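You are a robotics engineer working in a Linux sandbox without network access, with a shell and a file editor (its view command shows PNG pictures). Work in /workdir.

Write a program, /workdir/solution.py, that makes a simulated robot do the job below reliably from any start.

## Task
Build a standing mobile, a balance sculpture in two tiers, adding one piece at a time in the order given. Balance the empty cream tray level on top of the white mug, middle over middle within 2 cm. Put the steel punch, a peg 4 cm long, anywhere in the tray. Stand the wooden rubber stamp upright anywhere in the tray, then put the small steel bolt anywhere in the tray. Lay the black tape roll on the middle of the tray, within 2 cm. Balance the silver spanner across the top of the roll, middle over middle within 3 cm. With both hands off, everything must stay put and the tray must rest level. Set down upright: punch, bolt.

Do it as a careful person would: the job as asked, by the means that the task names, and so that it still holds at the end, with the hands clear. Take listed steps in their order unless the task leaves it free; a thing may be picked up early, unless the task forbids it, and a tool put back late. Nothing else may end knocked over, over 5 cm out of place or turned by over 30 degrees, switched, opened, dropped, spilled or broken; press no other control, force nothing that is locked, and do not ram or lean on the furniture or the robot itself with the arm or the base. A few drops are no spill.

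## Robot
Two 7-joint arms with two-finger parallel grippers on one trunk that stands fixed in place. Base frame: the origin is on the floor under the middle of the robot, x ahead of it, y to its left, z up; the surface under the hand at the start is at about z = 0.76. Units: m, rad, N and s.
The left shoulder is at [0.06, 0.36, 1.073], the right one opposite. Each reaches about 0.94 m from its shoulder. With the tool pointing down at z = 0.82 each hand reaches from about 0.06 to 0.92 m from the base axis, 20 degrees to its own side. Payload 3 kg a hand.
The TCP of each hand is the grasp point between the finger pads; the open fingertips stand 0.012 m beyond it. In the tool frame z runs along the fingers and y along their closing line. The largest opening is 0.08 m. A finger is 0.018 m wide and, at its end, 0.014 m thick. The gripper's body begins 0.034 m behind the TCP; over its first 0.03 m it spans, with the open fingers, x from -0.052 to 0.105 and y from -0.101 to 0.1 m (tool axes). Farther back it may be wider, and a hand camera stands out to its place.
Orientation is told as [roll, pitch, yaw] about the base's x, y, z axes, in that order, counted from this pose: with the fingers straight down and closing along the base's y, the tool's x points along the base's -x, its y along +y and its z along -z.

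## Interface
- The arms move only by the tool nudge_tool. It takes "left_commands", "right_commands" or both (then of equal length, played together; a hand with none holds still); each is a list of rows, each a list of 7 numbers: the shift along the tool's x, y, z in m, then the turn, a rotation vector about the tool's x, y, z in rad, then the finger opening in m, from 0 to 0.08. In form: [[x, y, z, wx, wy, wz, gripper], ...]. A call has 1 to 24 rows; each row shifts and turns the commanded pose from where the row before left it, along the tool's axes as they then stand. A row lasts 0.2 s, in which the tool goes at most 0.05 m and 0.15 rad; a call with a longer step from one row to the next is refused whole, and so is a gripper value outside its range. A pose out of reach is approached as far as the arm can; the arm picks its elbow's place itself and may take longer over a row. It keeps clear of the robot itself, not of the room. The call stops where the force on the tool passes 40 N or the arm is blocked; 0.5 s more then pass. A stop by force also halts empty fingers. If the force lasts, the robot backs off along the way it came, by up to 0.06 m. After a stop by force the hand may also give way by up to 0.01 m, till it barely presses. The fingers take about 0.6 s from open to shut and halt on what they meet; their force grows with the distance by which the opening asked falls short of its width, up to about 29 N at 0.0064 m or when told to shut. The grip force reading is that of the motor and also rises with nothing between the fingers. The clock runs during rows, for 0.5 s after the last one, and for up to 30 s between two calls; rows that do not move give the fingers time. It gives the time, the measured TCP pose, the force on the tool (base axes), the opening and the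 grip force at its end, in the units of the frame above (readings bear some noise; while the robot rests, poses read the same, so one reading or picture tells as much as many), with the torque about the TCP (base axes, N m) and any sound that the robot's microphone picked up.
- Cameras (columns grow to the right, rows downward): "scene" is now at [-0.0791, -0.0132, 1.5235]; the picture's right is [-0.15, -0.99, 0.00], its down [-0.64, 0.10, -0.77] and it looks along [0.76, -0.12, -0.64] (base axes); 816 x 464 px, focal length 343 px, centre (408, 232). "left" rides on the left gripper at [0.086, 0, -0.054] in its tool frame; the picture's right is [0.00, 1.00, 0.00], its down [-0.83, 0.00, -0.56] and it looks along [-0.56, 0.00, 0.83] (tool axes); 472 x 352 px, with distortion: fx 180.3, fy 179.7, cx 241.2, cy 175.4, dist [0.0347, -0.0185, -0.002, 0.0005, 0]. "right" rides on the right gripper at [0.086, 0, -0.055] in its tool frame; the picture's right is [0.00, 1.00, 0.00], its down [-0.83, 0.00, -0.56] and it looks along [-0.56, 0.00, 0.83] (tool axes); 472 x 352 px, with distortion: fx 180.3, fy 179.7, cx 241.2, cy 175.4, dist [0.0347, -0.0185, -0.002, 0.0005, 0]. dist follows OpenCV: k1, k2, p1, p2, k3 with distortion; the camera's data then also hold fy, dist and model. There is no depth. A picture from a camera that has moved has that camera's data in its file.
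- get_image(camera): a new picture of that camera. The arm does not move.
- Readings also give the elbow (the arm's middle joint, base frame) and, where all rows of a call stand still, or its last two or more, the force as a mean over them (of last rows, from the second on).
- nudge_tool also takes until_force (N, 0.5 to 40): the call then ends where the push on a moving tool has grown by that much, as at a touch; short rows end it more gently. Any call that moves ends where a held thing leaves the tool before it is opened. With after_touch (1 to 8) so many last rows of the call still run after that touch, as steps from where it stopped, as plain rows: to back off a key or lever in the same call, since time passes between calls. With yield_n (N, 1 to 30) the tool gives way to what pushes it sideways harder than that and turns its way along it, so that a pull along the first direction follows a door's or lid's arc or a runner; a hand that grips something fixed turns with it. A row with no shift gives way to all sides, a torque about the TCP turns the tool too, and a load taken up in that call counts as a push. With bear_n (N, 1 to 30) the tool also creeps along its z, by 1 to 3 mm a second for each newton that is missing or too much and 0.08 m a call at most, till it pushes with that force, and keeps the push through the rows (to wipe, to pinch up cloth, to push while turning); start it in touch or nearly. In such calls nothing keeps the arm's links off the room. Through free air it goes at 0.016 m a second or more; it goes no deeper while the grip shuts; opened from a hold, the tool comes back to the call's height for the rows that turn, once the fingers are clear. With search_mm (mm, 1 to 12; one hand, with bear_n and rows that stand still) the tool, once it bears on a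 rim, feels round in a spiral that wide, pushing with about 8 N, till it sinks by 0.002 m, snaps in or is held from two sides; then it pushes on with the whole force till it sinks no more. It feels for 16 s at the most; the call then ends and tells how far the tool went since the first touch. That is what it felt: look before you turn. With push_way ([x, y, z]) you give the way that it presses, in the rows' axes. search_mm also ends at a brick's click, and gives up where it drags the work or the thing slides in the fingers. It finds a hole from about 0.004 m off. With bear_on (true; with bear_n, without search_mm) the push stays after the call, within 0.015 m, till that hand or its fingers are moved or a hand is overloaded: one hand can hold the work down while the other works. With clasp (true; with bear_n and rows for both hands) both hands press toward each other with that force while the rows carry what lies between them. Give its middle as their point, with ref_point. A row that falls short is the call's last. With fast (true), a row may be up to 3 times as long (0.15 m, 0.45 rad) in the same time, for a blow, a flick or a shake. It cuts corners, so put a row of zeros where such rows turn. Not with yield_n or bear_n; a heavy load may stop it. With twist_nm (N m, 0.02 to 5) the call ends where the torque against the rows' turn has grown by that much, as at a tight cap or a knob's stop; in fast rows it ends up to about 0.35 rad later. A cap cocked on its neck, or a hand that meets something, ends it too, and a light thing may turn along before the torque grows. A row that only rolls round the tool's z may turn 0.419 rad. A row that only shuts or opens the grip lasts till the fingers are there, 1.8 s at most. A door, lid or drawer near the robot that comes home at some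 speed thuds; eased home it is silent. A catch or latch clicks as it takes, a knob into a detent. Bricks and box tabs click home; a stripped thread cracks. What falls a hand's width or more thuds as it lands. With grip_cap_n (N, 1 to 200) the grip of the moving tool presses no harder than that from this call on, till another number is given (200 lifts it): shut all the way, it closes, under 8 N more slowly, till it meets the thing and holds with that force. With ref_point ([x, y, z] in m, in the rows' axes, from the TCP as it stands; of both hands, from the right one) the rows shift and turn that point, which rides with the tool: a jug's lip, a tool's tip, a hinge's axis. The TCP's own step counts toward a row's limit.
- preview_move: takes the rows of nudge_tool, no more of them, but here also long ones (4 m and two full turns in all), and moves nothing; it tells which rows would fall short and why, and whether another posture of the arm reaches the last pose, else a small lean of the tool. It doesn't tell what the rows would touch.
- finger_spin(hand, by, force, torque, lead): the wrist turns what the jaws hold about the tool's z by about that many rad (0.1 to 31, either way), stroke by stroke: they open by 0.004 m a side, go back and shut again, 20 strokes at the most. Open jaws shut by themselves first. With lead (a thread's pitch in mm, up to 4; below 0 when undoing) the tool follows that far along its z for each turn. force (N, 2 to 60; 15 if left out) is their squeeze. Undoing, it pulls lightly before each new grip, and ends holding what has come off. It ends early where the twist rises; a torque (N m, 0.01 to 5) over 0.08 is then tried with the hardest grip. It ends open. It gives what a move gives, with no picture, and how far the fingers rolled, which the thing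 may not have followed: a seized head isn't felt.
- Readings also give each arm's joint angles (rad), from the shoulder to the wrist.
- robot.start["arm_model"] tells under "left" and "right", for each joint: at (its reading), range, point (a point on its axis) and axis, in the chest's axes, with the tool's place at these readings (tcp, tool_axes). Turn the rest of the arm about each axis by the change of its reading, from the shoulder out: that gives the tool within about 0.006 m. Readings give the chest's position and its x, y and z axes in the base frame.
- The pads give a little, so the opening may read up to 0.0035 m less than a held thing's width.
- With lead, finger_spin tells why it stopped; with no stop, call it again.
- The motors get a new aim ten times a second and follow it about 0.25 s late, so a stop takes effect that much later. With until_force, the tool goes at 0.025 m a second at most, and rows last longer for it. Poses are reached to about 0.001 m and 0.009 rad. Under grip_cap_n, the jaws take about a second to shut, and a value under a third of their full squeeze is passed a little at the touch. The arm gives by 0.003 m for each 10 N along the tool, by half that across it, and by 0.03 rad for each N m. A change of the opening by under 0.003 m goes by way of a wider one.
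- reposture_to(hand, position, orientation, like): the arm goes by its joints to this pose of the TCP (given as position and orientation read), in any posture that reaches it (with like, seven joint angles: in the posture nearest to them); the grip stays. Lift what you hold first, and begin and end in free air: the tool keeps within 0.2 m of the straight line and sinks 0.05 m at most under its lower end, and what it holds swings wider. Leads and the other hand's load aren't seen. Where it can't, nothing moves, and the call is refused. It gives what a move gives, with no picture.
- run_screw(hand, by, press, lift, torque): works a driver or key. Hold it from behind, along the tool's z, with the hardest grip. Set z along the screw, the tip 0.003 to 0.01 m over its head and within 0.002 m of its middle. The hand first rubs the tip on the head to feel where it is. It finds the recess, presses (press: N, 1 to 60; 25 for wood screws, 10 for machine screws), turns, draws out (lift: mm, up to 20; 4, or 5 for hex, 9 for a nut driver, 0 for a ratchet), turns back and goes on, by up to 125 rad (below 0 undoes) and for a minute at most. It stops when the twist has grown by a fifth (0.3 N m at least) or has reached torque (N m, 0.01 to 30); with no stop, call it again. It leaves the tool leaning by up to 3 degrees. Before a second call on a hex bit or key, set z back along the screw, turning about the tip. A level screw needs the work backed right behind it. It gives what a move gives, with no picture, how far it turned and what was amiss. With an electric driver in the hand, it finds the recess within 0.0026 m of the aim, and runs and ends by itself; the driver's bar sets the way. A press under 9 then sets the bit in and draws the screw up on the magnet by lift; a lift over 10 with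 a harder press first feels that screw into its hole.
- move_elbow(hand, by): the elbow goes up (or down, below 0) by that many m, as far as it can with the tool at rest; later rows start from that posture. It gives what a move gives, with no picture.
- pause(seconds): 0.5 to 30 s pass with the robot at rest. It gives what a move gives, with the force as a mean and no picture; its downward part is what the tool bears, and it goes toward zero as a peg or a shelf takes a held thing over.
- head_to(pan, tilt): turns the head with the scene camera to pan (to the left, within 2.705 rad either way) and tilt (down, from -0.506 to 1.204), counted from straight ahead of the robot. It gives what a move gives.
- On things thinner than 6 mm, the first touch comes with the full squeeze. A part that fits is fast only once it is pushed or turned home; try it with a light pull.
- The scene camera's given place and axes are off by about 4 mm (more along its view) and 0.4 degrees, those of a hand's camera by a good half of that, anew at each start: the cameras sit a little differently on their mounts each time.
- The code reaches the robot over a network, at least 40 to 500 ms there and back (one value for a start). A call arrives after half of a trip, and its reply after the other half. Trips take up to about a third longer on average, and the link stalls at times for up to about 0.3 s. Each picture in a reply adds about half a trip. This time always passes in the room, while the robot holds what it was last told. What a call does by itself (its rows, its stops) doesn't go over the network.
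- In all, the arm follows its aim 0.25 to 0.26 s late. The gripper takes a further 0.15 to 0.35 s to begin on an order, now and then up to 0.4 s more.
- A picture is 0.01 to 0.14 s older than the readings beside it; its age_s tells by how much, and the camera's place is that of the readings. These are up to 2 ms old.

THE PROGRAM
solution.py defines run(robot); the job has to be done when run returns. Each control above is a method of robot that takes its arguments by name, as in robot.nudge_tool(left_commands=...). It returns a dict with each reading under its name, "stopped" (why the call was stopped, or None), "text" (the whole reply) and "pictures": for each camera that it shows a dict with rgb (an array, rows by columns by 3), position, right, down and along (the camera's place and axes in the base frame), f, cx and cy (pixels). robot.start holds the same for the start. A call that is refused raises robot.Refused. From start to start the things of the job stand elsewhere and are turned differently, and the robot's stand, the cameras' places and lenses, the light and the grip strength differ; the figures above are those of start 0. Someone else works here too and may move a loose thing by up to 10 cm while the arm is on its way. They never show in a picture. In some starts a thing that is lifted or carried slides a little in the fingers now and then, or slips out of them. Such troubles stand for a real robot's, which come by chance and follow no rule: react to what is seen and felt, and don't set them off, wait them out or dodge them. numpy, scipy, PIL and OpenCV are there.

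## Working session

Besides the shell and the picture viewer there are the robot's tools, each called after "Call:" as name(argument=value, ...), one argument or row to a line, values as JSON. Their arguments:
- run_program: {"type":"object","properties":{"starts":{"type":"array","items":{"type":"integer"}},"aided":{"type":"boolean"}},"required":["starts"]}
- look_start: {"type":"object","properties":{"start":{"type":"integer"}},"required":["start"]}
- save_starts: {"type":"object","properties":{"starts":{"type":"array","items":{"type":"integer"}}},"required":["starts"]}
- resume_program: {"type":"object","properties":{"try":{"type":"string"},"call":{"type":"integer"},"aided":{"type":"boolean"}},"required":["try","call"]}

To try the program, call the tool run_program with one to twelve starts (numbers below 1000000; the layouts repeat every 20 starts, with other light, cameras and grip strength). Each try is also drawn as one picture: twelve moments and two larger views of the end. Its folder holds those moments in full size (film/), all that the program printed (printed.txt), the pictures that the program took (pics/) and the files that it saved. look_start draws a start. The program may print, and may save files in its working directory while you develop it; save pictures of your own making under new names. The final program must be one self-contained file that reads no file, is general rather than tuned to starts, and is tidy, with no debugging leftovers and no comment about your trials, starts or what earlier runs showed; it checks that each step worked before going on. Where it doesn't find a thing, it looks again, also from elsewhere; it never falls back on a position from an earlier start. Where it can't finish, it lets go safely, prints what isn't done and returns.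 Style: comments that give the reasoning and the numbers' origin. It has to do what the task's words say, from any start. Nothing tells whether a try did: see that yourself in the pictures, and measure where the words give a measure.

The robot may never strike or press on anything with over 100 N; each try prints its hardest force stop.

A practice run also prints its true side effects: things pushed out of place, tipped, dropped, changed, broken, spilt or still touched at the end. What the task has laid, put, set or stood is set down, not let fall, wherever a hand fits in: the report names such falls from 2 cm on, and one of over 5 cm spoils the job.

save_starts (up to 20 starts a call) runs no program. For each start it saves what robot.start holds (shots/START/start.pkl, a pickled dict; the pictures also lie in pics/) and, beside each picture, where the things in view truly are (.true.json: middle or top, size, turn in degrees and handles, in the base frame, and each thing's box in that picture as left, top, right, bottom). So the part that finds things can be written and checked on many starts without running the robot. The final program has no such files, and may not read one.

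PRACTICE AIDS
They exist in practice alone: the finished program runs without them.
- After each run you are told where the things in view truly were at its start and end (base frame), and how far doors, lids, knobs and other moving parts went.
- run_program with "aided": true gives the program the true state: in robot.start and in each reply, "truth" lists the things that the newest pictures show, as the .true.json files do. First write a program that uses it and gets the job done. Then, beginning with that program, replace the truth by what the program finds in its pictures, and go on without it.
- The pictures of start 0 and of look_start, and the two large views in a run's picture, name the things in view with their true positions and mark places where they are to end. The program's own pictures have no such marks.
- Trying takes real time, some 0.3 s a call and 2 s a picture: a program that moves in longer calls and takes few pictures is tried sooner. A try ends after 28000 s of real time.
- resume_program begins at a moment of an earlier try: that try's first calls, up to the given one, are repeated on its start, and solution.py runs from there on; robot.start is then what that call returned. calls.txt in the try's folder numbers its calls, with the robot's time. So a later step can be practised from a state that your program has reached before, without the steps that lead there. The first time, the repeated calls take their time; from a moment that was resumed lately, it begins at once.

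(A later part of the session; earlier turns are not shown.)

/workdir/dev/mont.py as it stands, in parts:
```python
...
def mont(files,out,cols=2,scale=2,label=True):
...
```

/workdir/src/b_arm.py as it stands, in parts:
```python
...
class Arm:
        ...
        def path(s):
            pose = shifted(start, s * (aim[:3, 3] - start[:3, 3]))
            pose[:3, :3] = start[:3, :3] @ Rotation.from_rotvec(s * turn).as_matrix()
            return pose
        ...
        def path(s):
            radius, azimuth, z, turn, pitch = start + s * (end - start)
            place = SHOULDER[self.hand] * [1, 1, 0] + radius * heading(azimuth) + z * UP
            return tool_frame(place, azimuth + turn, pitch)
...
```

```bash
cd /workdir; cat src/c_plan.py src/d_view.py
```

```text
# --------------------------------------------------------------------------------------
# Planning: which hand takes a thing, how, and how it stands when the thing is set down.
# --------------------------------------------------------------------------------------

# height: of the TCP over the thing's underside; width: of the part between the pads;
# opening: of the fingers on the way in.
Hold = namedtuple("Hold", "height width opening")
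HOLDS = {
    "tray": Hold(0.019, 0.004, 0.028),      # the wall, fingertips 3 mm over the floor
    "punch": Hold(0.028, 0.010, 0.032),     # the shank, above the foot
    "stamp": Hold(0.055, 0.026, 0.048),     # the knob's widest part
    "bolt": Hold(0.021, 0.008, 0.030),      # the shank, above the head
    "roll": Hold(0.034, 0.0195, 0.042),     # the wall: the roll is wider than the hand
    "spanner": Hold(0.0, 0.014, 0.036),     # the shaft's middle, as low as the fingers go
}
LET_GO = 0.011      # the fingers open by this much to let go: 5 mm of play on each side
ENOUGH = 0.008      # least clearance planned for: sight is good to about 3 mm, the arm to 2
PLENTY = 0.025      # more clearance than this earns nothing
TURNS = np.arange(24) * np.pi / 12
# Upright fingers first. A leaning hand reaches farther, or under a tall neighbour.
LEANS = ((0.0,), (-0.45, -0.25, 0.25, 0.45, 0.65))

Goal = namedtuple("Goal", "pose any_yaw cost", defaults=(0.0,))
Move = namedtuple("Move", "score hand pick place goal")


def tip_depth(pitch):
    """How far the fingertips' lowest corner is under the TCP."""
    return 0.012 * np.cos(pitch) + 0.009 * abs(np.sin(pitch))


def grasps(name, pose, pitch):
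    """The tool poses that hold an upright thing."""
    height = max(HOLDS[name].height, tip_depth(pitch) + 0.0015)
    own = yaw_of(pose)
    if name == "tray":      # the middle of a long wall: the shortest lever
        spots = [(0.093 * heading(own + side), own + flip)
                 for side in (-np.pi / 2, np.pi / 2) for flip in (0, np.pi)]
    elif name == "roll":    # anywhere round the wall, with either finger in the hole
        spots = [(0.0478 * heading(yaw + side), yaw) for yaw in TURNS for side in (-np.pi / 2, np.pi / 2)]
    elif name == "spanner":
        spots = [(0, own), (0, own + np.pi)]
    else:                   # shanks and knob are round
        spots = [(0, own + yaw) for yaw in TURNS] if name == "stamp" else [(0, yaw) for yaw in TURNS]
    return [tool_frame(pose[:3, 3] + offset + height * UP, yaw, pitch) for offset, yaw in spots]


def set_downs(goal, held):
    """The tool poses that bring a thing, held at this pose in the tool frame, to the goal."""
    tool = goal.pose @ inverse(held)
    if not goal.any_yaw:
        return [tool]
    hub = frame(goal.pose[:3, 3])
    return [hub @ frame(yaw=yaw - yaw_of(tool)) @ inverse(hub) @ tool for yaw in TURNS]


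class Space:
    """Rates tool poses among a set of obstacles."""

    def __init__(self, things, bench):
        self.points, self.bench, self.known = obstacle_points(things), bench, {}

    def rate(self, hand, tools, opening):
        """A score for each pose, about its clearance in m; -inf if it can't be used."""
        keys = [(hand, opening, (np.round(tool[:3], 3) + 0.0).tobytes()) for tool in tools]
        fresh = [k for k, key in enumerate(keys) if key not in self.known]
        if fresh:
            poses = np.array([tools[k] for k in fresh])
            reachable, span, twist, wrist, elbow = arm_posture(hand, poses)
            reachable &= arm_posture(hand, poses + frame(0.1 * UP) - np.eye(4))[0]
            for i, k in enumerate(fresh):
                self.known[keys[k]] = -np.inf
                if not reachable[i]:
                    continue
                room = min(hand_clearance(poses[i], opening, self.points), body_height(poses[i]),
                           link_clearance(wrist[i], elbow[i], self.points) - 0.01)
                if room >= ENOUGH:
                    self.known[keys[k]] = min(room, PLENTY) - self.strain(poses[i], span[i], twist[i])
        return np.array([self.known[key] for key in keys])

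    def strain(self, tool, span, twist):
        """What a pose loses for a stretched arm, a wrist near its stop, a leaning hand, or a
        hand over clutter of unknown height; scaled to compare with m of clearance."""
        corners = transform(tool, [(x, y, -0.034) for x in (-0.05, 0.04) for y in (-0.1, 0, 0.1)] + [(0.1, 0, -0.034)])
        low = corners[corners[:, 2] < BENCH_Z + 0.08]
        return (0.15 * max(span - 0.66, 0) + 0.15 * max(0.31 - span, 0) + 0.0005 * abs(twist + 0.4)
                + 0.012 * abs(pitch_of(tool)) + 0.0006 * np.sum(self.bench.room(low) == 0))


def best_place(name, hand, held, goals, space, like=None):
    """The best (score, tool pose, goal) for a thing that is held, or None."""
    options = [(tool, goal) for goal in goals for tool in set_downs(goal, held)]
    scores = space.rate(hand, [tool for tool, _ in options], HOLDS[name].width + LET_GO)
    scores = scores - [goal.cost for _, goal in options]
    if like is not None:
        scores -= [0.02 * min(abs(wrap(yaw_of(tool) - yaw_of(like))) + 10 * apart(tool, like), 0.3) for tool, _ in options]
    k = int(np.argmax(scores))
    return (scores[k], *options[k]) if np.isfinite(scores[k]) else None


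def picks(name, pose, space, leans, hands=HANDS):
    """The usable grasps as (score, hand, tool pose), best first."""
    tools = [tool for pitch in leans for tool in grasps(name, pose, pitch)]
    found = [(score, hand, tool) for hand in hands
             for score, tool in zip(space.rate(hand, tools, HOLDS[name].opening), tools) if np.isfinite(score)]
    return sorted(found, key=lambda pick: -pick[0])


def best_move(name, pose, goals, here, there, leans=LEANS, hands=HANDS):
    """The best way to take a thing from pose (in the space here) to one of the goals (in
    the space there) in one grasp, or None."""
    best = None
    for pitches in leans:
        for score, hand, tool in picks(name, pose, here, pitches, hands):
            if best and score * 1.2 + 0.2 * PLENTY <= best.score:
                break
            place = best_place(name, hand, inverse(tool) @ pose, goals, there)
            if place:
                # The tighter end counts most; a shorter turn of the wrist breaks ties.
                total = (min(score, place[0]) + 0.2 * (score + place[0])
                         - 0.0003 * abs(wrap(yaw_of(place[1]) - yaw_of(tool))))
                if not best or total > best.score:
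                    best = Move(total, hand, tool, place[1], place[2])
        if best and best.score > 0.018:
            break
    return best


def goals_on_tray(name, things):
    """Where a piece may go, given what stands on the mug so far.

    The tray (120 g) tips when the common weight leaves the mug's rim, 39 mm from the
    middle. The roll needs the inner 57.5 mm, so the punch (45 g) stands just outside that,
    at one end, and draws the weight 20 mm off; the stamp (30 g) at the other end draws
    it back. The bolt (10 g) goes beside the punch, where the tall stamp is out of the
    hand's way. The spanner lies across the tray, so that it points at neither."""
    tray = things["tray"]
    floor = frame(tray[:3, 3] + TRAY_FLOOR * UP, yaw_of(tray))
    if name == "punch":
        return [Goal(floor @ frame((end * 0.080, 0, 0)), True) for end in (-1, 1)]
    end = np.sign(transform(inverse(floor), things["punch"][:3, 3])[0])
    if name == "stamp":     # midway between the roll's place and the wall
        return [Goal(floor @ frame((-end * 0.082, 0, 0), yaw), False) for yaw in (-np.pi / 2, np.pi / 2)]
    if name == "bolt":
        return [Goal(floor @ frame((end * 0.060, side * 0.056, 0)), True) for side in (-1, 1)]
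    if name == "roll":
        return [Goal(floor, True)]
    top = things["roll"][:3, 3] + ROLL_TOP * UP
    return [Goal(frame(top, yaw_of(tray) + side * np.pi / 2 + skew), False, 0.005 * abs(skew))
            for side in (-1, 1) for skew in (0, -0.4, 0.4)]


def goals_on_mug(mug):
    """Where the tray may go: best with both its ends equally far from the nearer shoulder."""
    dx, dy = min((mug[:2, 3] - SHOULDER[hand][:2] for hand in HANDS), key=np.linalg.norm)
    return [Goal(frame(mug[:3, 3] + MUG_TOP * UP, np.arctan2(dy, dx) + yaw), False, 0.004 * abs(np.cos(yaw)))
            for yaw in TURNS]


# --------------------------------------------------------------------------------------
# Pictures.
# --------------------------------------------------------------------------------------

class View:
    """One picture with its camera; arm is the arm that carries the camera, if any."""

    def __init__(self, picture, arm=None):
        self.rgb = np.asarray(picture["rgb"], np.float32)
        self.eye = np.array(picture["position"], float)
        self.axes = np.array([picture[key] for key in ("right", "down", "along")], float)
        self.focal = np.array([picture["f"], picture.get("fy", picture["f"])])
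        self.centre = np.array([picture["cx"], picture["cy"]])
        self.lens = np.array(picture.get("dist", np.zeros(5)), float)
        self.size = np.array(self.rgb.shape[1::-1])
        self.tool, self.gap = (arm.tool, arm.gap) if arm else (None, None)

    def project(self, points):
        """Pixels of points; those behind the camera or far out of view come out as -1000."""
        local = (points - self.eye) @ self.axes.T
        depth = np.maximum(local[..., 2], 1e-3)
        x, y = local[..., 0] / depth, local[..., 1] / depth
        k1, k2, p1, p2, k3 = self.lens
        r2 = np.minimum(x * x + y * y, 4.0)
        radial = 1 + r2 * (k1 + r2 * (k2 + r2 * k3))
        pixels = np.stack([x * radial + 2 * p1 * x * y + p2 * (r2 + 2 * x * x),
                           y * radial + p1 * (r2 + 2 * y * y) + 2 * p2 * x * y], -1) * self.focal + self.centre
        pixels[r2 >= 3.6] = -1000
        return pixels

    def inside(self, pixels, margin=2):
        return np.all((pixels > margin) & (pixels < self.size - 1 - margin), -1)

    @staticmethod
    def sample(image, pixels):
        flat = np.asarray(pixels, np.float32).reshape(-1, 2)
        padded = np.pad(flat, ((0, -len(flat) % 1024), (0, 0))).reshape(-1, 1024, 2)
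        values = cv2.remap(image, padded, None, cv2.INTER_LINEAR, borderMode=cv2.BORDER_REPLICATE)
        return values.reshape(-1, *image.shape[2:])[:len(flat)].reshape(pixels.shape[:-1] + image.shape[2:])


class Bench:
    """Which parts of the bench have been seen bare, on a 5 mm grid."""

    CELL, CORNER, SHAPE = 0.005, np.array([-0.4, -1.3]), (320, 520)

    def __init__(self):
        grid = np.indices(self.SHAPE).transpose(1, 2, 0) * self.CELL + self.CORNER
        self.grid = np.dstack([grid, np.full(self.SHAPE, BENCH_Z)])
        self.bare = np.zeros(self.SHAPE, bool)
        self.distance = np.zeros(self.SHAPE)

    def add(self, view):
        pixels = view.project(self.grid)
        red, green, blue = cv2.GaussianBlur(view.rgb, (0, 0), 1.0).transpose(2, 0, 1)
        is_green = ((green > 1.25 * red + 4) & (green > blue)).astype(np.float32)
        self.bare |= view.inside(pixels) & (view.sample(is_green, pixels) > 0.9)
        self.distance = ndimage.distance_transform_edt(self.bare) * self.CELL

    def room(self, points):
        """How far it is from each point to anything that isn't bare bench."""
        cells = np.round((np.reshape(points, (-1, 3))[:, :2] - self.CORNER) / self.CELL).astype(int)
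        cells = np.clip(cells, 0, np.array(self.SHAPE) - 1)
        return self.distance[cells[:, 0], cells[:, 1]]
```

```bash
cd /workdir; cat src/x_aided.py src/e_job0.py dev/fake.py dev/mont.py
```

```text
import pickle
TRUE_NAMES={'sample tray':'tray','mug':'mug','spare punch':'punch','rubber stamp':'stamp','cover bolt':'bolt','duct tape':'roll','spanner':'spanner'}
def true_poses(truth):
    out={}
    for t in truth:
        if 'centre' not in t or t['name'] not in TRUE_NAMES: continue
        n=TRUE_NAMES[t['name']];yaw=np.radians(t['yaw']);c=np.array(t['centre'])
        c[2]-=t['size'][2]/2
        if n=='spanner': c[2]+=0.0005
        if abs(c[2]-0.76)<0.0011: c[2]=0.76
        if n=='mug': c-=0.019*heading(yaw)
        if n=='tray': yaw+=np.pi/2
        out[n]=(frame(c,yaw),t['tilt'])
    return out
class Tap:
    """Records pictures with truth, and reports things that move while not held."""
    def __init__(s,robot):
        s.robot=robot;s.start=robot.start;s.Refused=robot.Refused;s.log=[];s.last=robot.start;s.prev={};s.tag='start';s.n=0
        for c,p in robot.start['pictures'].items(): s.keep(c,p,robot.start)
    def keep(s,c,p,r):
        s.log.append(dict(cam=c,tag=s.tag,n=s.n,pic={k:(v if k!='rgb' else cv2.imencode('.png',np.asarray(v))[1]) for k,v in p.items()},truth=r.get('truth'),read={k:v for k,v in s.last.items() if k not in('pictures','truth','text')}))
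    def __getattr__(s,name):
        f=getattr(s.robot,name)
        def call(**kw):
            r=f(**kw);s.n+=1
            if 'time' in r: s.last=r
            for c,p in (r.get('pictures') or {}).items(): s.keep(c,p,r)
            extra=[l for l in r['text'].split('\n') if not l.startswith(('left_','right_','chest','time','head pan','left joints','right joints','stops so far'))]
            if name!='get_image' and extra: print('   [%d] %s'%(s.n,extra))
            if r.get('truth'):
                cur=true_poses(r['truth'])
                for n,(p,tilt) in cur.items():
                    held=[h for h in HANDS if np.linalg.norm(np.array(s.last[h+'_position'])-p[:3,3])<0.13 and s.last[h+'_grip_force']>3]
                    if held:
                        h=held[0];ro,pi,ya=s.last[h+'_orientation']
                        p=inverse(frame(s.last[h+'_position'],ya,pi,ro))@p
                    if n in s.prev and s.prev[n][2]==held and s.prev[n][3]==(s.last['left_position'] if 0 else 0):
                        q,tq=s.prev[n][:2]
                        if (np.linalg.norm(q[:3,3]-p[:3,3])>0.0026 or abs(tq-tilt)>2 or abs(wrap(yaw_of(q)-yaw_of(p)))>0.07) and (not held or n==getattr(s,'load',None)):
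                            print('   [%d] TRUTH %s %s moved by %s mm, yaw %.0f, tilt %s->%s t=%.1f L%s R%s'%(s.n,n,'in hand' if held else '',np.round((p[:3,3]-q[:3,3])*1000),np.degrees(wrap(yaw_of(p)-yaw_of(q))),tq,tilt,s.last['time'],s.last['left_position'],s.last['right_position']))
                    s.prev[n]=(p,tilt,held,0)
                s.truth=cur
            return r
        return call
    def save(s): pickle.dump(s.log,open('log.pkl','wb'))
class Job:
    def __init__(self, robot):
        self.robot = robot
        self.arms = {hand: Arm(robot, hand) for hand in HANDS}
        self.bench, self.things, self.built = Bench(), {}, ["mug"]
        for camera, picture in robot.start["pictures"].items():
            self.bench.add(View(picture, self.arms.get(camera)))
        self.things = {n: p for n, (p, t) in true_poses(robot.start["truth"]).items()}

    def look(self, camera, tag):
        self.robot.tag = tag
        reply = self.robot.get_image(camera=camera)
        view = View(reply["pictures"][camera], self.arms.get(camera))
        self.seen = true_poses(reply["truth"])
        for n, (p, t) in self.seen.items():
            self.things[n] = p
            if t > 10: print("TILTED", n, t)
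        self.bench.add(view)
        return view

    def space(self, without=(), things=None):
        things = self.things if things is None else things
        return Space({n: p for n, p in things.items() if n not in without}, self.bench)

    def travel(self, arm, aim, load=None, held=None, step=0.04):
        points = obstacle_points({n: p for n, p in self.things.items() if n != load})
        path = arm.arc_to(aim)
        marks = np.linspace(0, 1, 21)
        body = np.array([c for box in hand_boxes(arm.opening) for c in itertools.product(*box.T)])
        if load:
            body = np.vstack([body, transform(held, RIMS[load])])
        needs = []
        for s in marks:
            tool = path(s)
            own = transform(tool, body)
            radius = np.linalg.norm(own[:, :2] - tool[:2, 3], axis=1).max() + 0.04
            near = np.linalg.norm(points[:, :2] - tool[:2, 3], axis=1) < radius
            needs.append(points[near, 2].max(initial=BENCH_Z + 0.01) + 0.025 + tool[2, 3] - own[:, 2].min())
        if apart(arm.tool, aim) < 0.02 and np.linalg.norm(turn_between(arm.tool, aim)) < 0.1:
            return arm.go(aim, step)
        z = max(needs)
        z0, z1 = max(z, arm.tool[2, 3]), max(z, aim[2, 3])
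        if z0 > arm.tool[2, 3] + 0.002:
            arm.go(at_height(arm.tool, z0), 0.03)
        arm.move(arm.arc_to(at_height(aim, z1)), step)
        if z1 > aim[2, 3] + 0.002:
            arm.go(aim, 0.03)

    def park(self, hand):
        arm = self.arms[hand]
        azimuth = SIDE[hand] * 1.0
        aim = tool_frame(SHOULDER[hand] + 0.45 * heading(azimuth), azimuth)
        if apart(arm.tool, aim) > 0.03:
            arm.opening = WIDE_OPEN
            self.travel(arm, aim, step=0.048)

    def use(self, hand):
        self.park(HANDS[hand == "left"])
        return self.arms[hand]

    def survey(self):
        for hand in HANDS:
            arm = self.use(hand)
            for azimuth in (0.2, -0.5):
                azimuth *= SIDE[hand]
                self.travel(arm, tool_frame(SHOULDER[hand] + 0.56 * heading(azimuth) - 0.03 * UP, azimuth, 0.3), step=0.048)
                self.look(hand, "survey")
        self.park("right")
        self.robot.head_to(pan=float(np.arctan2(*self.things["mug"][1::-1, 3])), tilt=0.85)
        self.look("scene", "survey")

    def future(self, name):
        """The things as they will stand when it is this piece's turn."""
        things = dict(self.things)
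        for earlier in ("tray",) + PIECES[:PIECES.index(name)]:
            if earlier in self.built:
                continue
            if earlier == "tray":
                things["tray"] = self.planned_tray
            else:
                things[earlier] = goals_on_tray(earlier, things)[0].pose
        return things

    def goals(self, name, things=None):
        things = self.things if things is None else things
        return goals_on_mug(things["mug"]) if name == "tray" else goals_on_tray(name, things)

    def spot_for(self, name):
        """A free spot from which the piece can later go straight on the tray."""
        now, later = self.space([name]), self.future(name)
        then = self.space([name], later)
        pose, goals = self.things[name], self.goals(name, later)
        takers = {hand for _, hand, _ in picks(name, pose, now, sum(LEANS, ()))}
        givers = {hand for hand in HANDS if apart(goals[0].pose, frame(SHOULDER[hand])) < 0.84}
        spots = self.bench.grid[::6, ::6].reshape(-1, 3)
        spots = spots[self.bench.room(spots) > 0.03]
        for hands in (takers, givers):
            radii = np.array([np.linalg.norm((spots - SHOULDER[hand])[:, :2], axis=1) for hand in hands])
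            spots = spots[np.any((radii > 0.37) & (radii < 0.78), 0)] if hands else spots[:0]
        neighbours = spatial.cKDTree(np.vstack([now.points, then.points])[:, :2])
        long = name == "spanner"
        reach = np.linalg.norm(RIMS[name][:, :2], axis=1).max()
        footprint = RIMS[name][::8] if long else reach * np.array([heading(a) for a in TURNS] + [np.zeros(3)])
        options = []
        for spot, yaw in itertools.product(spots, TURNS[::3] if long else [0]):
            points = transform(frame(spot, yaw), footprint)
            room = neighbours.query(points[:, :2])[0].min()
            if room > 0.03 and self.bench.room(points).min() > 0.025:
                cost = np.linalg.norm(spot - pose[:3, 3]) + 4 * max(0.11 - room, 0)
                options.append((cost, Goal(frame(spot, yaw), not long)))
        found = []
        for cost, goal in sorted(options, key=lambda option: option[0])[:150]:
            first = best_move(name, pose, [goal], now, now)
            second = first and best_move(name, first.place @ inverse(first.pick) @ pose, goals, then, then, LEANS[:1])
            if second:
                found.append((min(first.score, second.score) + 0.3 * (first.score + second.score) - 0.02 * cost, goal))
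                if len(found) == 8:
                    break
        if not found:
            raise Trouble(f"no free spot for the {name}")
        return [max(found, key=lambda f: f[0])[1]]

    def transfer(self, name, goals):
        hold = HOLDS[name]
        tall = RIMS[name][:, 2].max()
        for attempt in range(4):
            pose = self.things[name]
            space = self.space([name])
            move = best_move(name, pose, goals(), space, space)
            if not move:
                raise Trouble(f"no way to move the {name}")
            print(name, move.hand, "score %.4f" % move.score, "pick", np.round(move.pick[:3, 3], 3), "yaw %.0f pitch %.0f" % (np.degrees(yaw_of(move.pick)), np.degrees(pitch_of(move.pick))), "place", np.round(move.place[:3, 3], 3), "yaw %.0f" % np.degrees(yaw_of(move.place)))
            arm = self.use(move.hand)
            arm.opening = WIDE_OPEN
            self.travel(arm, at_height(move.pick, BENCH_Z + (0.17 if name == "tray" else tall + 0.085)), step=0.048)
            self.look(arm.hand, "hover " + name)
            if apart(pose, self.things[name]) > 0.008:
                continue
            arm.opening = hold.opening
            pick = self.things[name] @ inverse(pose) @ move.pick
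            arm.go(at_height(pick, BENCH_Z + tall + 0.025), 0.025)
            arm.settle(at_height(pick, BENCH_Z + tall + 0.025))
            self.look(arm.hand, "near " + name)
            if apart(pose, self.things[name]) > 0.008:
                continue
            break
        arm.go(pick, 0.01, until_force=5)
        arm.settle(pick)
        self.robot.load = name
        arm.set_fingers(0.0)
        print("gap", arm.gap)
        self.look(arm.hand, "gripped " + name)
        arm.go(shifted(arm.tool, 0.025 * UP), 0.01)
        self.look(arm.hand, "lifted " + name)
        held = inverse(arm.tool) @ self.things[name]
        space = self.space([name])
        _, place, goal = best_place(name, arm.hand, held, goals(), space, move.place)
        self.travel(arm, shifted(place, 0.06 * UP), name, held, 0.03)
        self.look(arm.hand, "over " + name)
        if name == "tray":
            self.look("scene", "over " + name)
        held = inverse(arm.tool) @ self.things[name]
        _, place2, goal = best_place(name, arm.hand, held, goals(), space, place)
        if apart(place, place2) > 0.02 or abs(wrap(yaw_of(place) - yaw_of(place2))) > 0.1:
            print("re-aim")
            self.travel(arm, shifted(place2, 0.06 * UP), name, held, 0.03)
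        place = place2
        arm.go(shifted(place, 0.012 * UP), 0.015)
        arm.settle(shifted(place, 0.012 * UP))
        self.look(arm.hand, "low " + name)
        touched = arm.feel_down(0.018, 0.001, 0.6)
        print("touch", touched, np.round((arm.tool[:3, 3] - place[:3, 3]) * 1000, 1), "gap", arm.gap)
        arm.set_fingers(arm.gap + LET_GO)
        self.robot.load = None
        arm.go(at_height(arm.tool, goal.pose[2, 3] + tall + 0.03), 0.012)
        arm.opening = WIDE_OPEN
        arm.go(at_height(arm.tool, goal.pose[2, 3] + (0.17 if name == "tray" else max(tall + 0.085, 0.12))), 0.03)
        self.look(arm.hand, "after " + name)
        print("placed", name, "off by", np.round((self.things[name][:3, 3] - goal.pose[:3, 3]) * 1000, 1), "tilt", self.seen.get(name, (0, None))[1])

    def clear_way(self):
        space = self.space(["tray"])
        move = best_move("tray", self.things["tray"], self.goals("tray"), space, space)
        self.planned_tray = move.place @ inverse(move.pick) @ self.things["tray"]
        for name in PIECES:
            later = self.future(name)
            then = self.space([name], later)
            if not [p for p in picks(name, later[name], then, LEANS[0]) if p[0] > 0.012]:
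                if picks(name, later[name], self.space([name], {n: p for n, p in later.items() if n != "tray"}), LEANS[0]) or hand_clearance(later[name] @ FINGERS_DOWN, 0, obstacle_points({"tray": later["tray"]})) < 0.1:
                    print("clearing", name)
                    goals = self.spot_for(name)
                    self.transfer(name, lambda: goals)

    def add(self, name):
        for attempt in range(5):
            try:
                if name == "tray":
                    self.clear_way()
                space = self.space([name])
                if not best_move(name, self.things[name], self.goals(name), space, space, LEANS[:1]):
                    print("relay", name)
                    goals = self.spot_for(name)
                    self.transfer(name, lambda: goals)
                self.transfer(name, lambda: self.goals(name))
                self.built.append(name)
                return True
            except Trouble as trouble:
                print("TROUBLE", trouble)
                for arm in self.arms.values():
                    if arm.opening == 0:
                        self.look(arm.hand, "trouble " + name)
                        self.robot.pause(seconds=1.5)
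                        self.look(arm.hand, "trouble " + name)
                        print(arm.gap, self.seen.get(name))
                        arm.set_fingers(0.03)
                        self.robot.load = None
                        arm.go(at_height(arm.tool, 1.0))
                        self.look(arm.hand, "trouble " + name)
                self.look("scene", "trouble " + name)
                if name in self.seen and self.seen[name][1] > 10:
                    return False
        return False

    def work(self):
        self.survey()
        for name in ("tray",) + PIECES:
            if not self.add(name):
                break
        for hand in HANDS:
            self.park(hand)
        self.look("scene", "end")
        print("END", {n: (np.round((p[:3, 3] - self.things["mug"][:3, 3]) * 1000).tolist(), t) for n, (p, t) in self.seen.items()})


def run(robot):
    tap = Tap(robot)
    try:
        Job(tap).work()
    finally:
        tap.save()
# kinematic stand-in for the robot, to test planning offline
import sys,pickle,json,time,numpy as np
sys.path.insert(0,'/workdir')
import solution as S
from scipy.spatial.transform import Rotation as Rot
class Fake:
    class Refused(Exception): pass
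    def __init__(s,i):
        s.start=pickle.load(open(f'/workdir/shots/{i}/start.pkl','rb'))
        s.T={t['name']:t for t in json.load(open(f'/workdir/shots/{i}/pics/000_scene.true.json'))['things'] if 'centre' in t and t['name'] in S.TRUE_NAMES}
        s.start['truth']=[dict(t) for t in s.T.values()]
        s.r={k:v for k,v in s.start.items() if k!='pictures'};s.held={};s.calls=0
        s.tool={h:S.Arm(s,h).tool for h in S.HANDS};s.g={h:0.08 for h in S.HANDS}
    def reply(s):
        for h in S.HANDS:
            t=s.tool[h];s.r[h+'_position']=np.round(t[:3,3],4).tolist()
            s.r[h+'_orientation']=Rot.from_matrix((t@S.FINGERS_DOWN)[:3,:3]).as_euler('xyz').tolist()
            s.r[h+'_joint angles']=[0]*6+[S.arm_posture(h,t[None])[2][0]];s.r[h+'_finger_gap']=max(s.g[h],0.01)
        s.r['truth']=[dict(t) for t in s.T.values()];s.r['text']='';s.r['stopped']=None;s.calls+=1
        return dict(s.r)
    def nudge_tool(s,until_force=None,**kw):
        (k,rows),=kw.items();h=k.split('_')[0]
        assert len(rows)<=24
        for w in rows:
            assert np.linalg.norm(w[:3])<=0.05 and np.linalg.norm(w[3:6])<=0.15,w
            d=np.eye(4);d[:3,3]=w[:3];d[:3,:3]=Rot.from_rotvec(w[3:6]).as_matrix()
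            if until_force==0.6: d[:3,3]*=12/18
            old=s.tool[h];s.tool[h]=old@d
            p=S.arm_posture(h,s.tool[h][None])
            if p[1][0]>0.716: print('  !! stretched',h,p[1])
            if w[6]==0 and h not in s.held:
                s.held[h]=min(s.T,key=lambda n:abs(np.linalg.norm(np.array(s.T[n]['centre'][:2])-old[:2,3])-{'sample tray':0.093,'duct tape':0.048}.get(n,0)))
            if w[6]>0: s.held.pop(h,None)
            s.g[h]=w[6]
            if h in s.held:
                t=s.T[s.held[h]];M=s.tool[h]@S.inverse(old)
                t['centre']=S.transform(M,t['centre']).tolist();t['yaw']+=np.degrees(S.yaw_of(M))
        return s.reply()
    def get_image(s,camera):
        r=s.reply();r['pictures']={camera:s.start['pictures'][camera]};return r
    def head_to(s,**k): return s.reply()
    def pause(s,**k): return s.reply()
if __name__=='__main__':
    import io,contextlib
    for i in map(int,sys.argv[1:]):
        f=Fake(i);t=time.time();buf=io.StringIO()
        with contextlib.redirect_stdout(buf):
            try: S.Job(S.Tap(f)).work()
            except Exception as e:
                import traceback;print(traceback.format_exc())
        print('==',i,'calls',f.calls,'%.1fs'%(time.time()-t))
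        print('\n'.join(l for l in buf.getvalue().split('\n') if not l.startswith(('gap','touch','placed','   [','END')) and l))
import sys,cv2,numpy as np
def mont(files,out,cols=2,scale=2,label=True):
    ims=[]
    for f in files:
        im=cv2.imread(f) if isinstance(f,str) else f
        im=cv2.resize(im,None,fx=scale,fy=scale,interpolation=cv2.INTER_CUBIC)
        if label and isinstance(f,str): cv2.putText(im,'/'.join(f.split('/')[-3::2]),(5,15),0,0.5,(0,255,255),1)
        ims.append(im)
    H=max(i.shape[0] for i in ims);W=max(i.shape[1] for i in ims)
    ims=[np.pad(i,((0,H-i.shape[0]),(0,W-i.shape[1]),(0,0))) for i in ims]
    while len(ims)%cols: ims.append(ims[0]*0)
    cv2.imwrite(out,np.vstack([np.hstack(ims[k:k+cols]) for k in range(0,len(ims),cols)]))
if __name__=='__main__':
    mont(sys.argv[4:],sys.argv[1],int(sys.argv[2]),float(sys.argv[3]))
```

```bash
cd /workdir; cat > dev/logm.py <<'E'
import sys,pickle,cv2,numpy as np
sys.path.insert(0,'/workdir/dev')
from mont import mont
def load(run): return pickle.load(open(f'/workdir/runs/{run}/log.pkl','rb'))
def img(e): return cv2.imdecode(e['pic']['rgb'],1)
if __name__=='__main__':
    L=load(sys.argv[1])
    if len(sys.argv)==2:
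        print([(i,e['cam'][0],e['tag']) for i,e in enumerate(L)]);sys.exit()
    ims=[]
    for i in map(int,sys.argv[4:]):
        im=img(L[i])[:,:,::-1].copy();cv2.putText(im,f"{i} {L[i]['cam']} {L[i]['tag']}",(5,15),0,0.5,(0,255,255),1);ims.append(im)
    mont(ims,'/workdir/view/m.png',int(sys.argv[2]),float(sys.argv[3]))
E
python dev/logm.py 005_start0; python dev/logm.py 005_start0 4 1 3 4 5 6 8 9 10 11 12 14 15 16
```

```text
[(0, 's', 'start'), (1, 'r', 'start'), (2, 'l', 'start'), (3, 'l', 'survey'), (4, 'l', 'survey'), (5, 'r', 'survey'), (6, 'r', 'survey'), (7, 's', 'survey'), (8, 'r', 'hover bolt'), (9, 'r', 'near bolt'), (10, 'r', 'gripped bolt'), (11, 'r', 'lifted bolt'), (12, 'r', 'over bolt'), (13, 'r', 'low bolt'), (14, 'r', 'after bolt'), (15, 'r', 'hover tray'), (16, 'r', 'near tray'), (17, 'r', 'hover tray'), (18, 'r', 'near tray'), (19, 'r', 'gripped tray'), (20, 'r', 'lifted tray'), (21, 'r', 'over tray'), (22, 's', 'over tray'), (23, 'r', 'low tray'), (24, 'r', 'after tray'), (25, 'l', 'hover punch'), (26, 'l', 'near punch'), (27, 'l', 'gripped punch'), (28, 'l', 'lifted punch'), (29, 'l', 'over punch'), (30, 'l', 'low punch'), (31, 'l', 'after punch'), (32, 'l', 'hover punch'), (33, 'l', 'near punch'), (34, 'l', 'gripped punch'), (35, 'l', 'lifted punch'), (36, 'l', 'over punch'), (37, 'l', 'low punch'), (38, 'l', 'after punch'), (39, 'l', 'hover stamp'), (40, 'l', 'near stamp'), (41, 'l', 'gripped stamp'), (42, 'l', 'lifted stamp'), (43, 'l', 'over stamp'), (44, 'l', 'low stamp'), (45, 'l', 'after stamp'), (46, 'r', 'hover bolt'), (47, 'r', 'near bolt'), (48, 'r', 'gripped bolt'), (49, 'r', 'lifted bolt'), (50, 'r', 'over bolt'), (51, 'r', 'low bolt'), (52, 'r', 'after bolt'), (53, 'l', 'hover roll'), (54, 'l', 'near roll'), (55, 'l', 'gripped roll'),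 (56, 'l', 'lifted roll'), (57, 'l', 'over roll'), (58, 'l', 'low roll'), (59, 'l', 'after roll'), (60, 'l', 'hover spanner'), (61, 'l', 'near spanner'), (62, 'l', 'gripped spanner'), (63, 'l', 'lifted spanner'), (64, 'l', 'over spanner'), (65, 'l', 'low spanner'), (66, 'l', 'after spanner'), (67, 's', 'end')]
```

View /workdir/view/m.png

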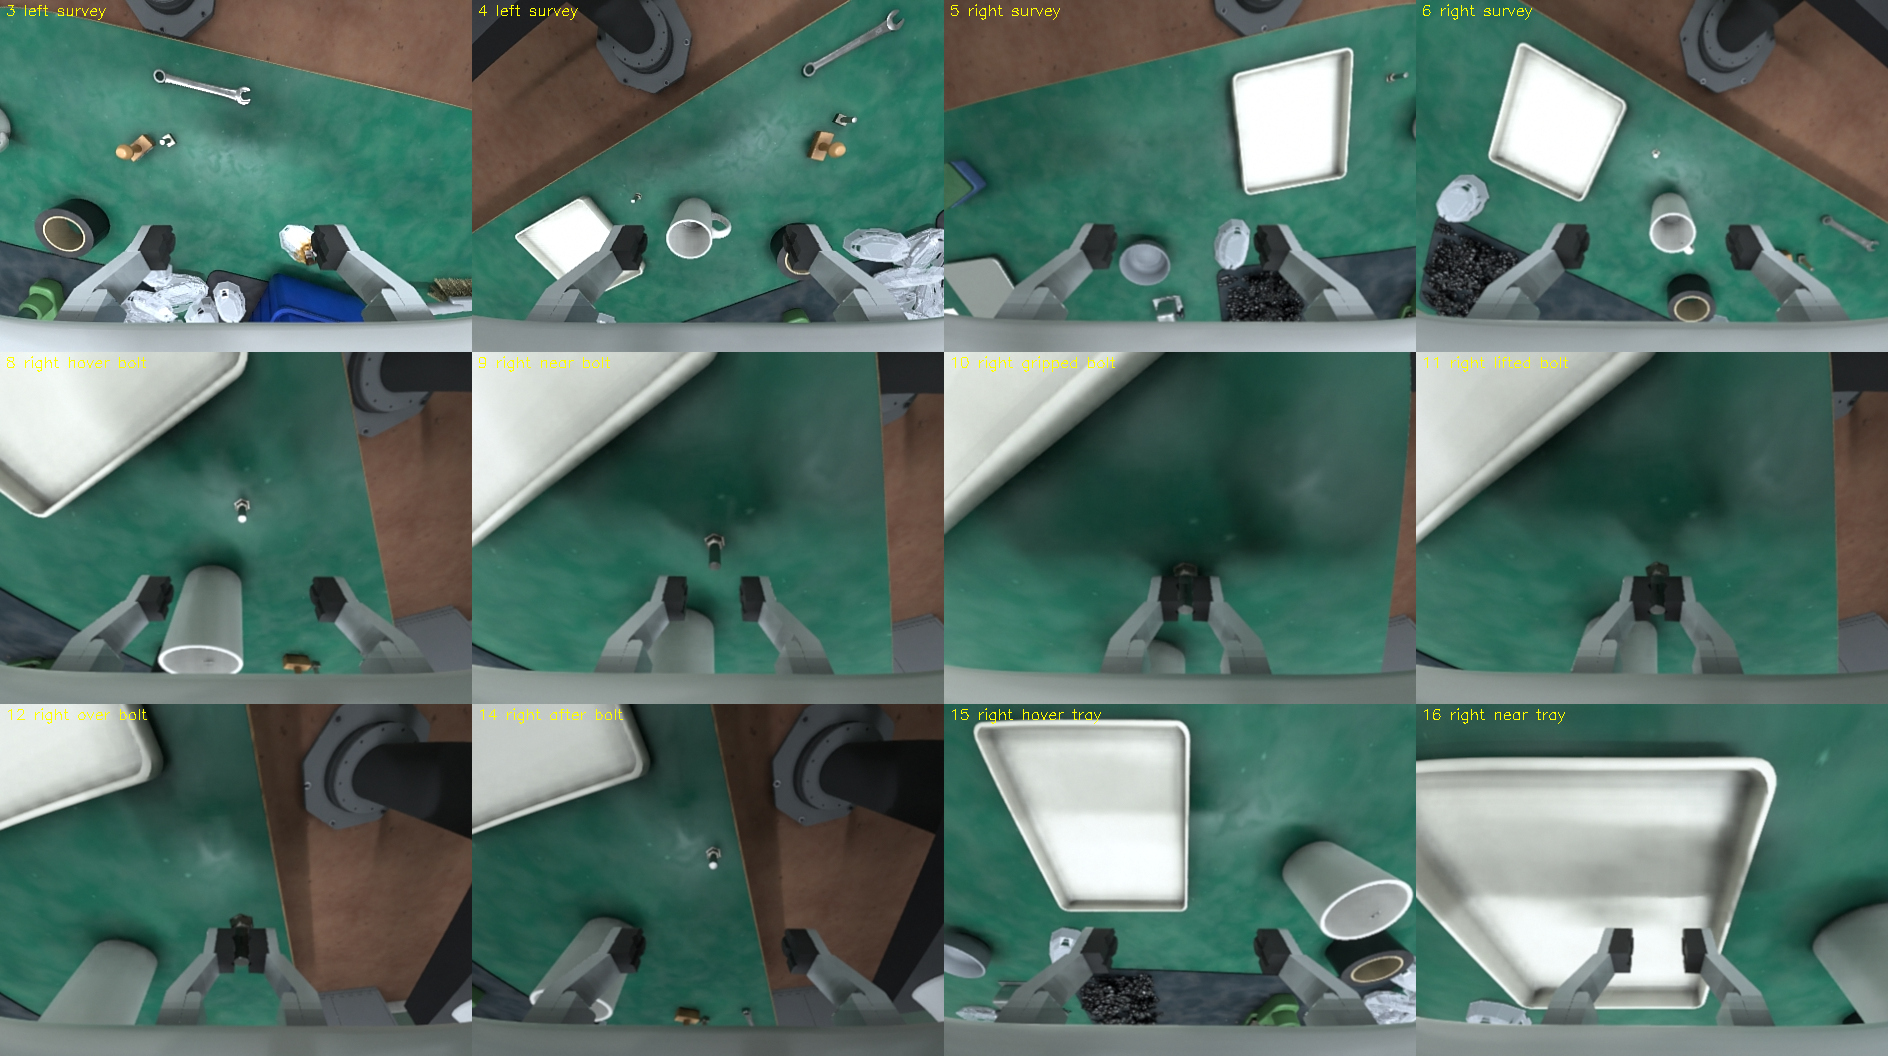

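```bash
cd /workdir; python dev/logm.py 005_start0 4 1 19 21 23 24 25 26 28 36 37 38 39 40 42 43 44 45 
```

```text
(no output)
```

View /workdir/view/m.png

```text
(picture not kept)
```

```bash
cd /workdir; python dev/logm.py 005_start0 4 1 50 52 53 54 56 57 58 59 60 61 63 64 65 66; cp view/m.png view/m2.png; python dev/logm.py 005_start0 2 1 0 7 22 67; cp view/m.png view/m3.png
```

```text
(no output)
```

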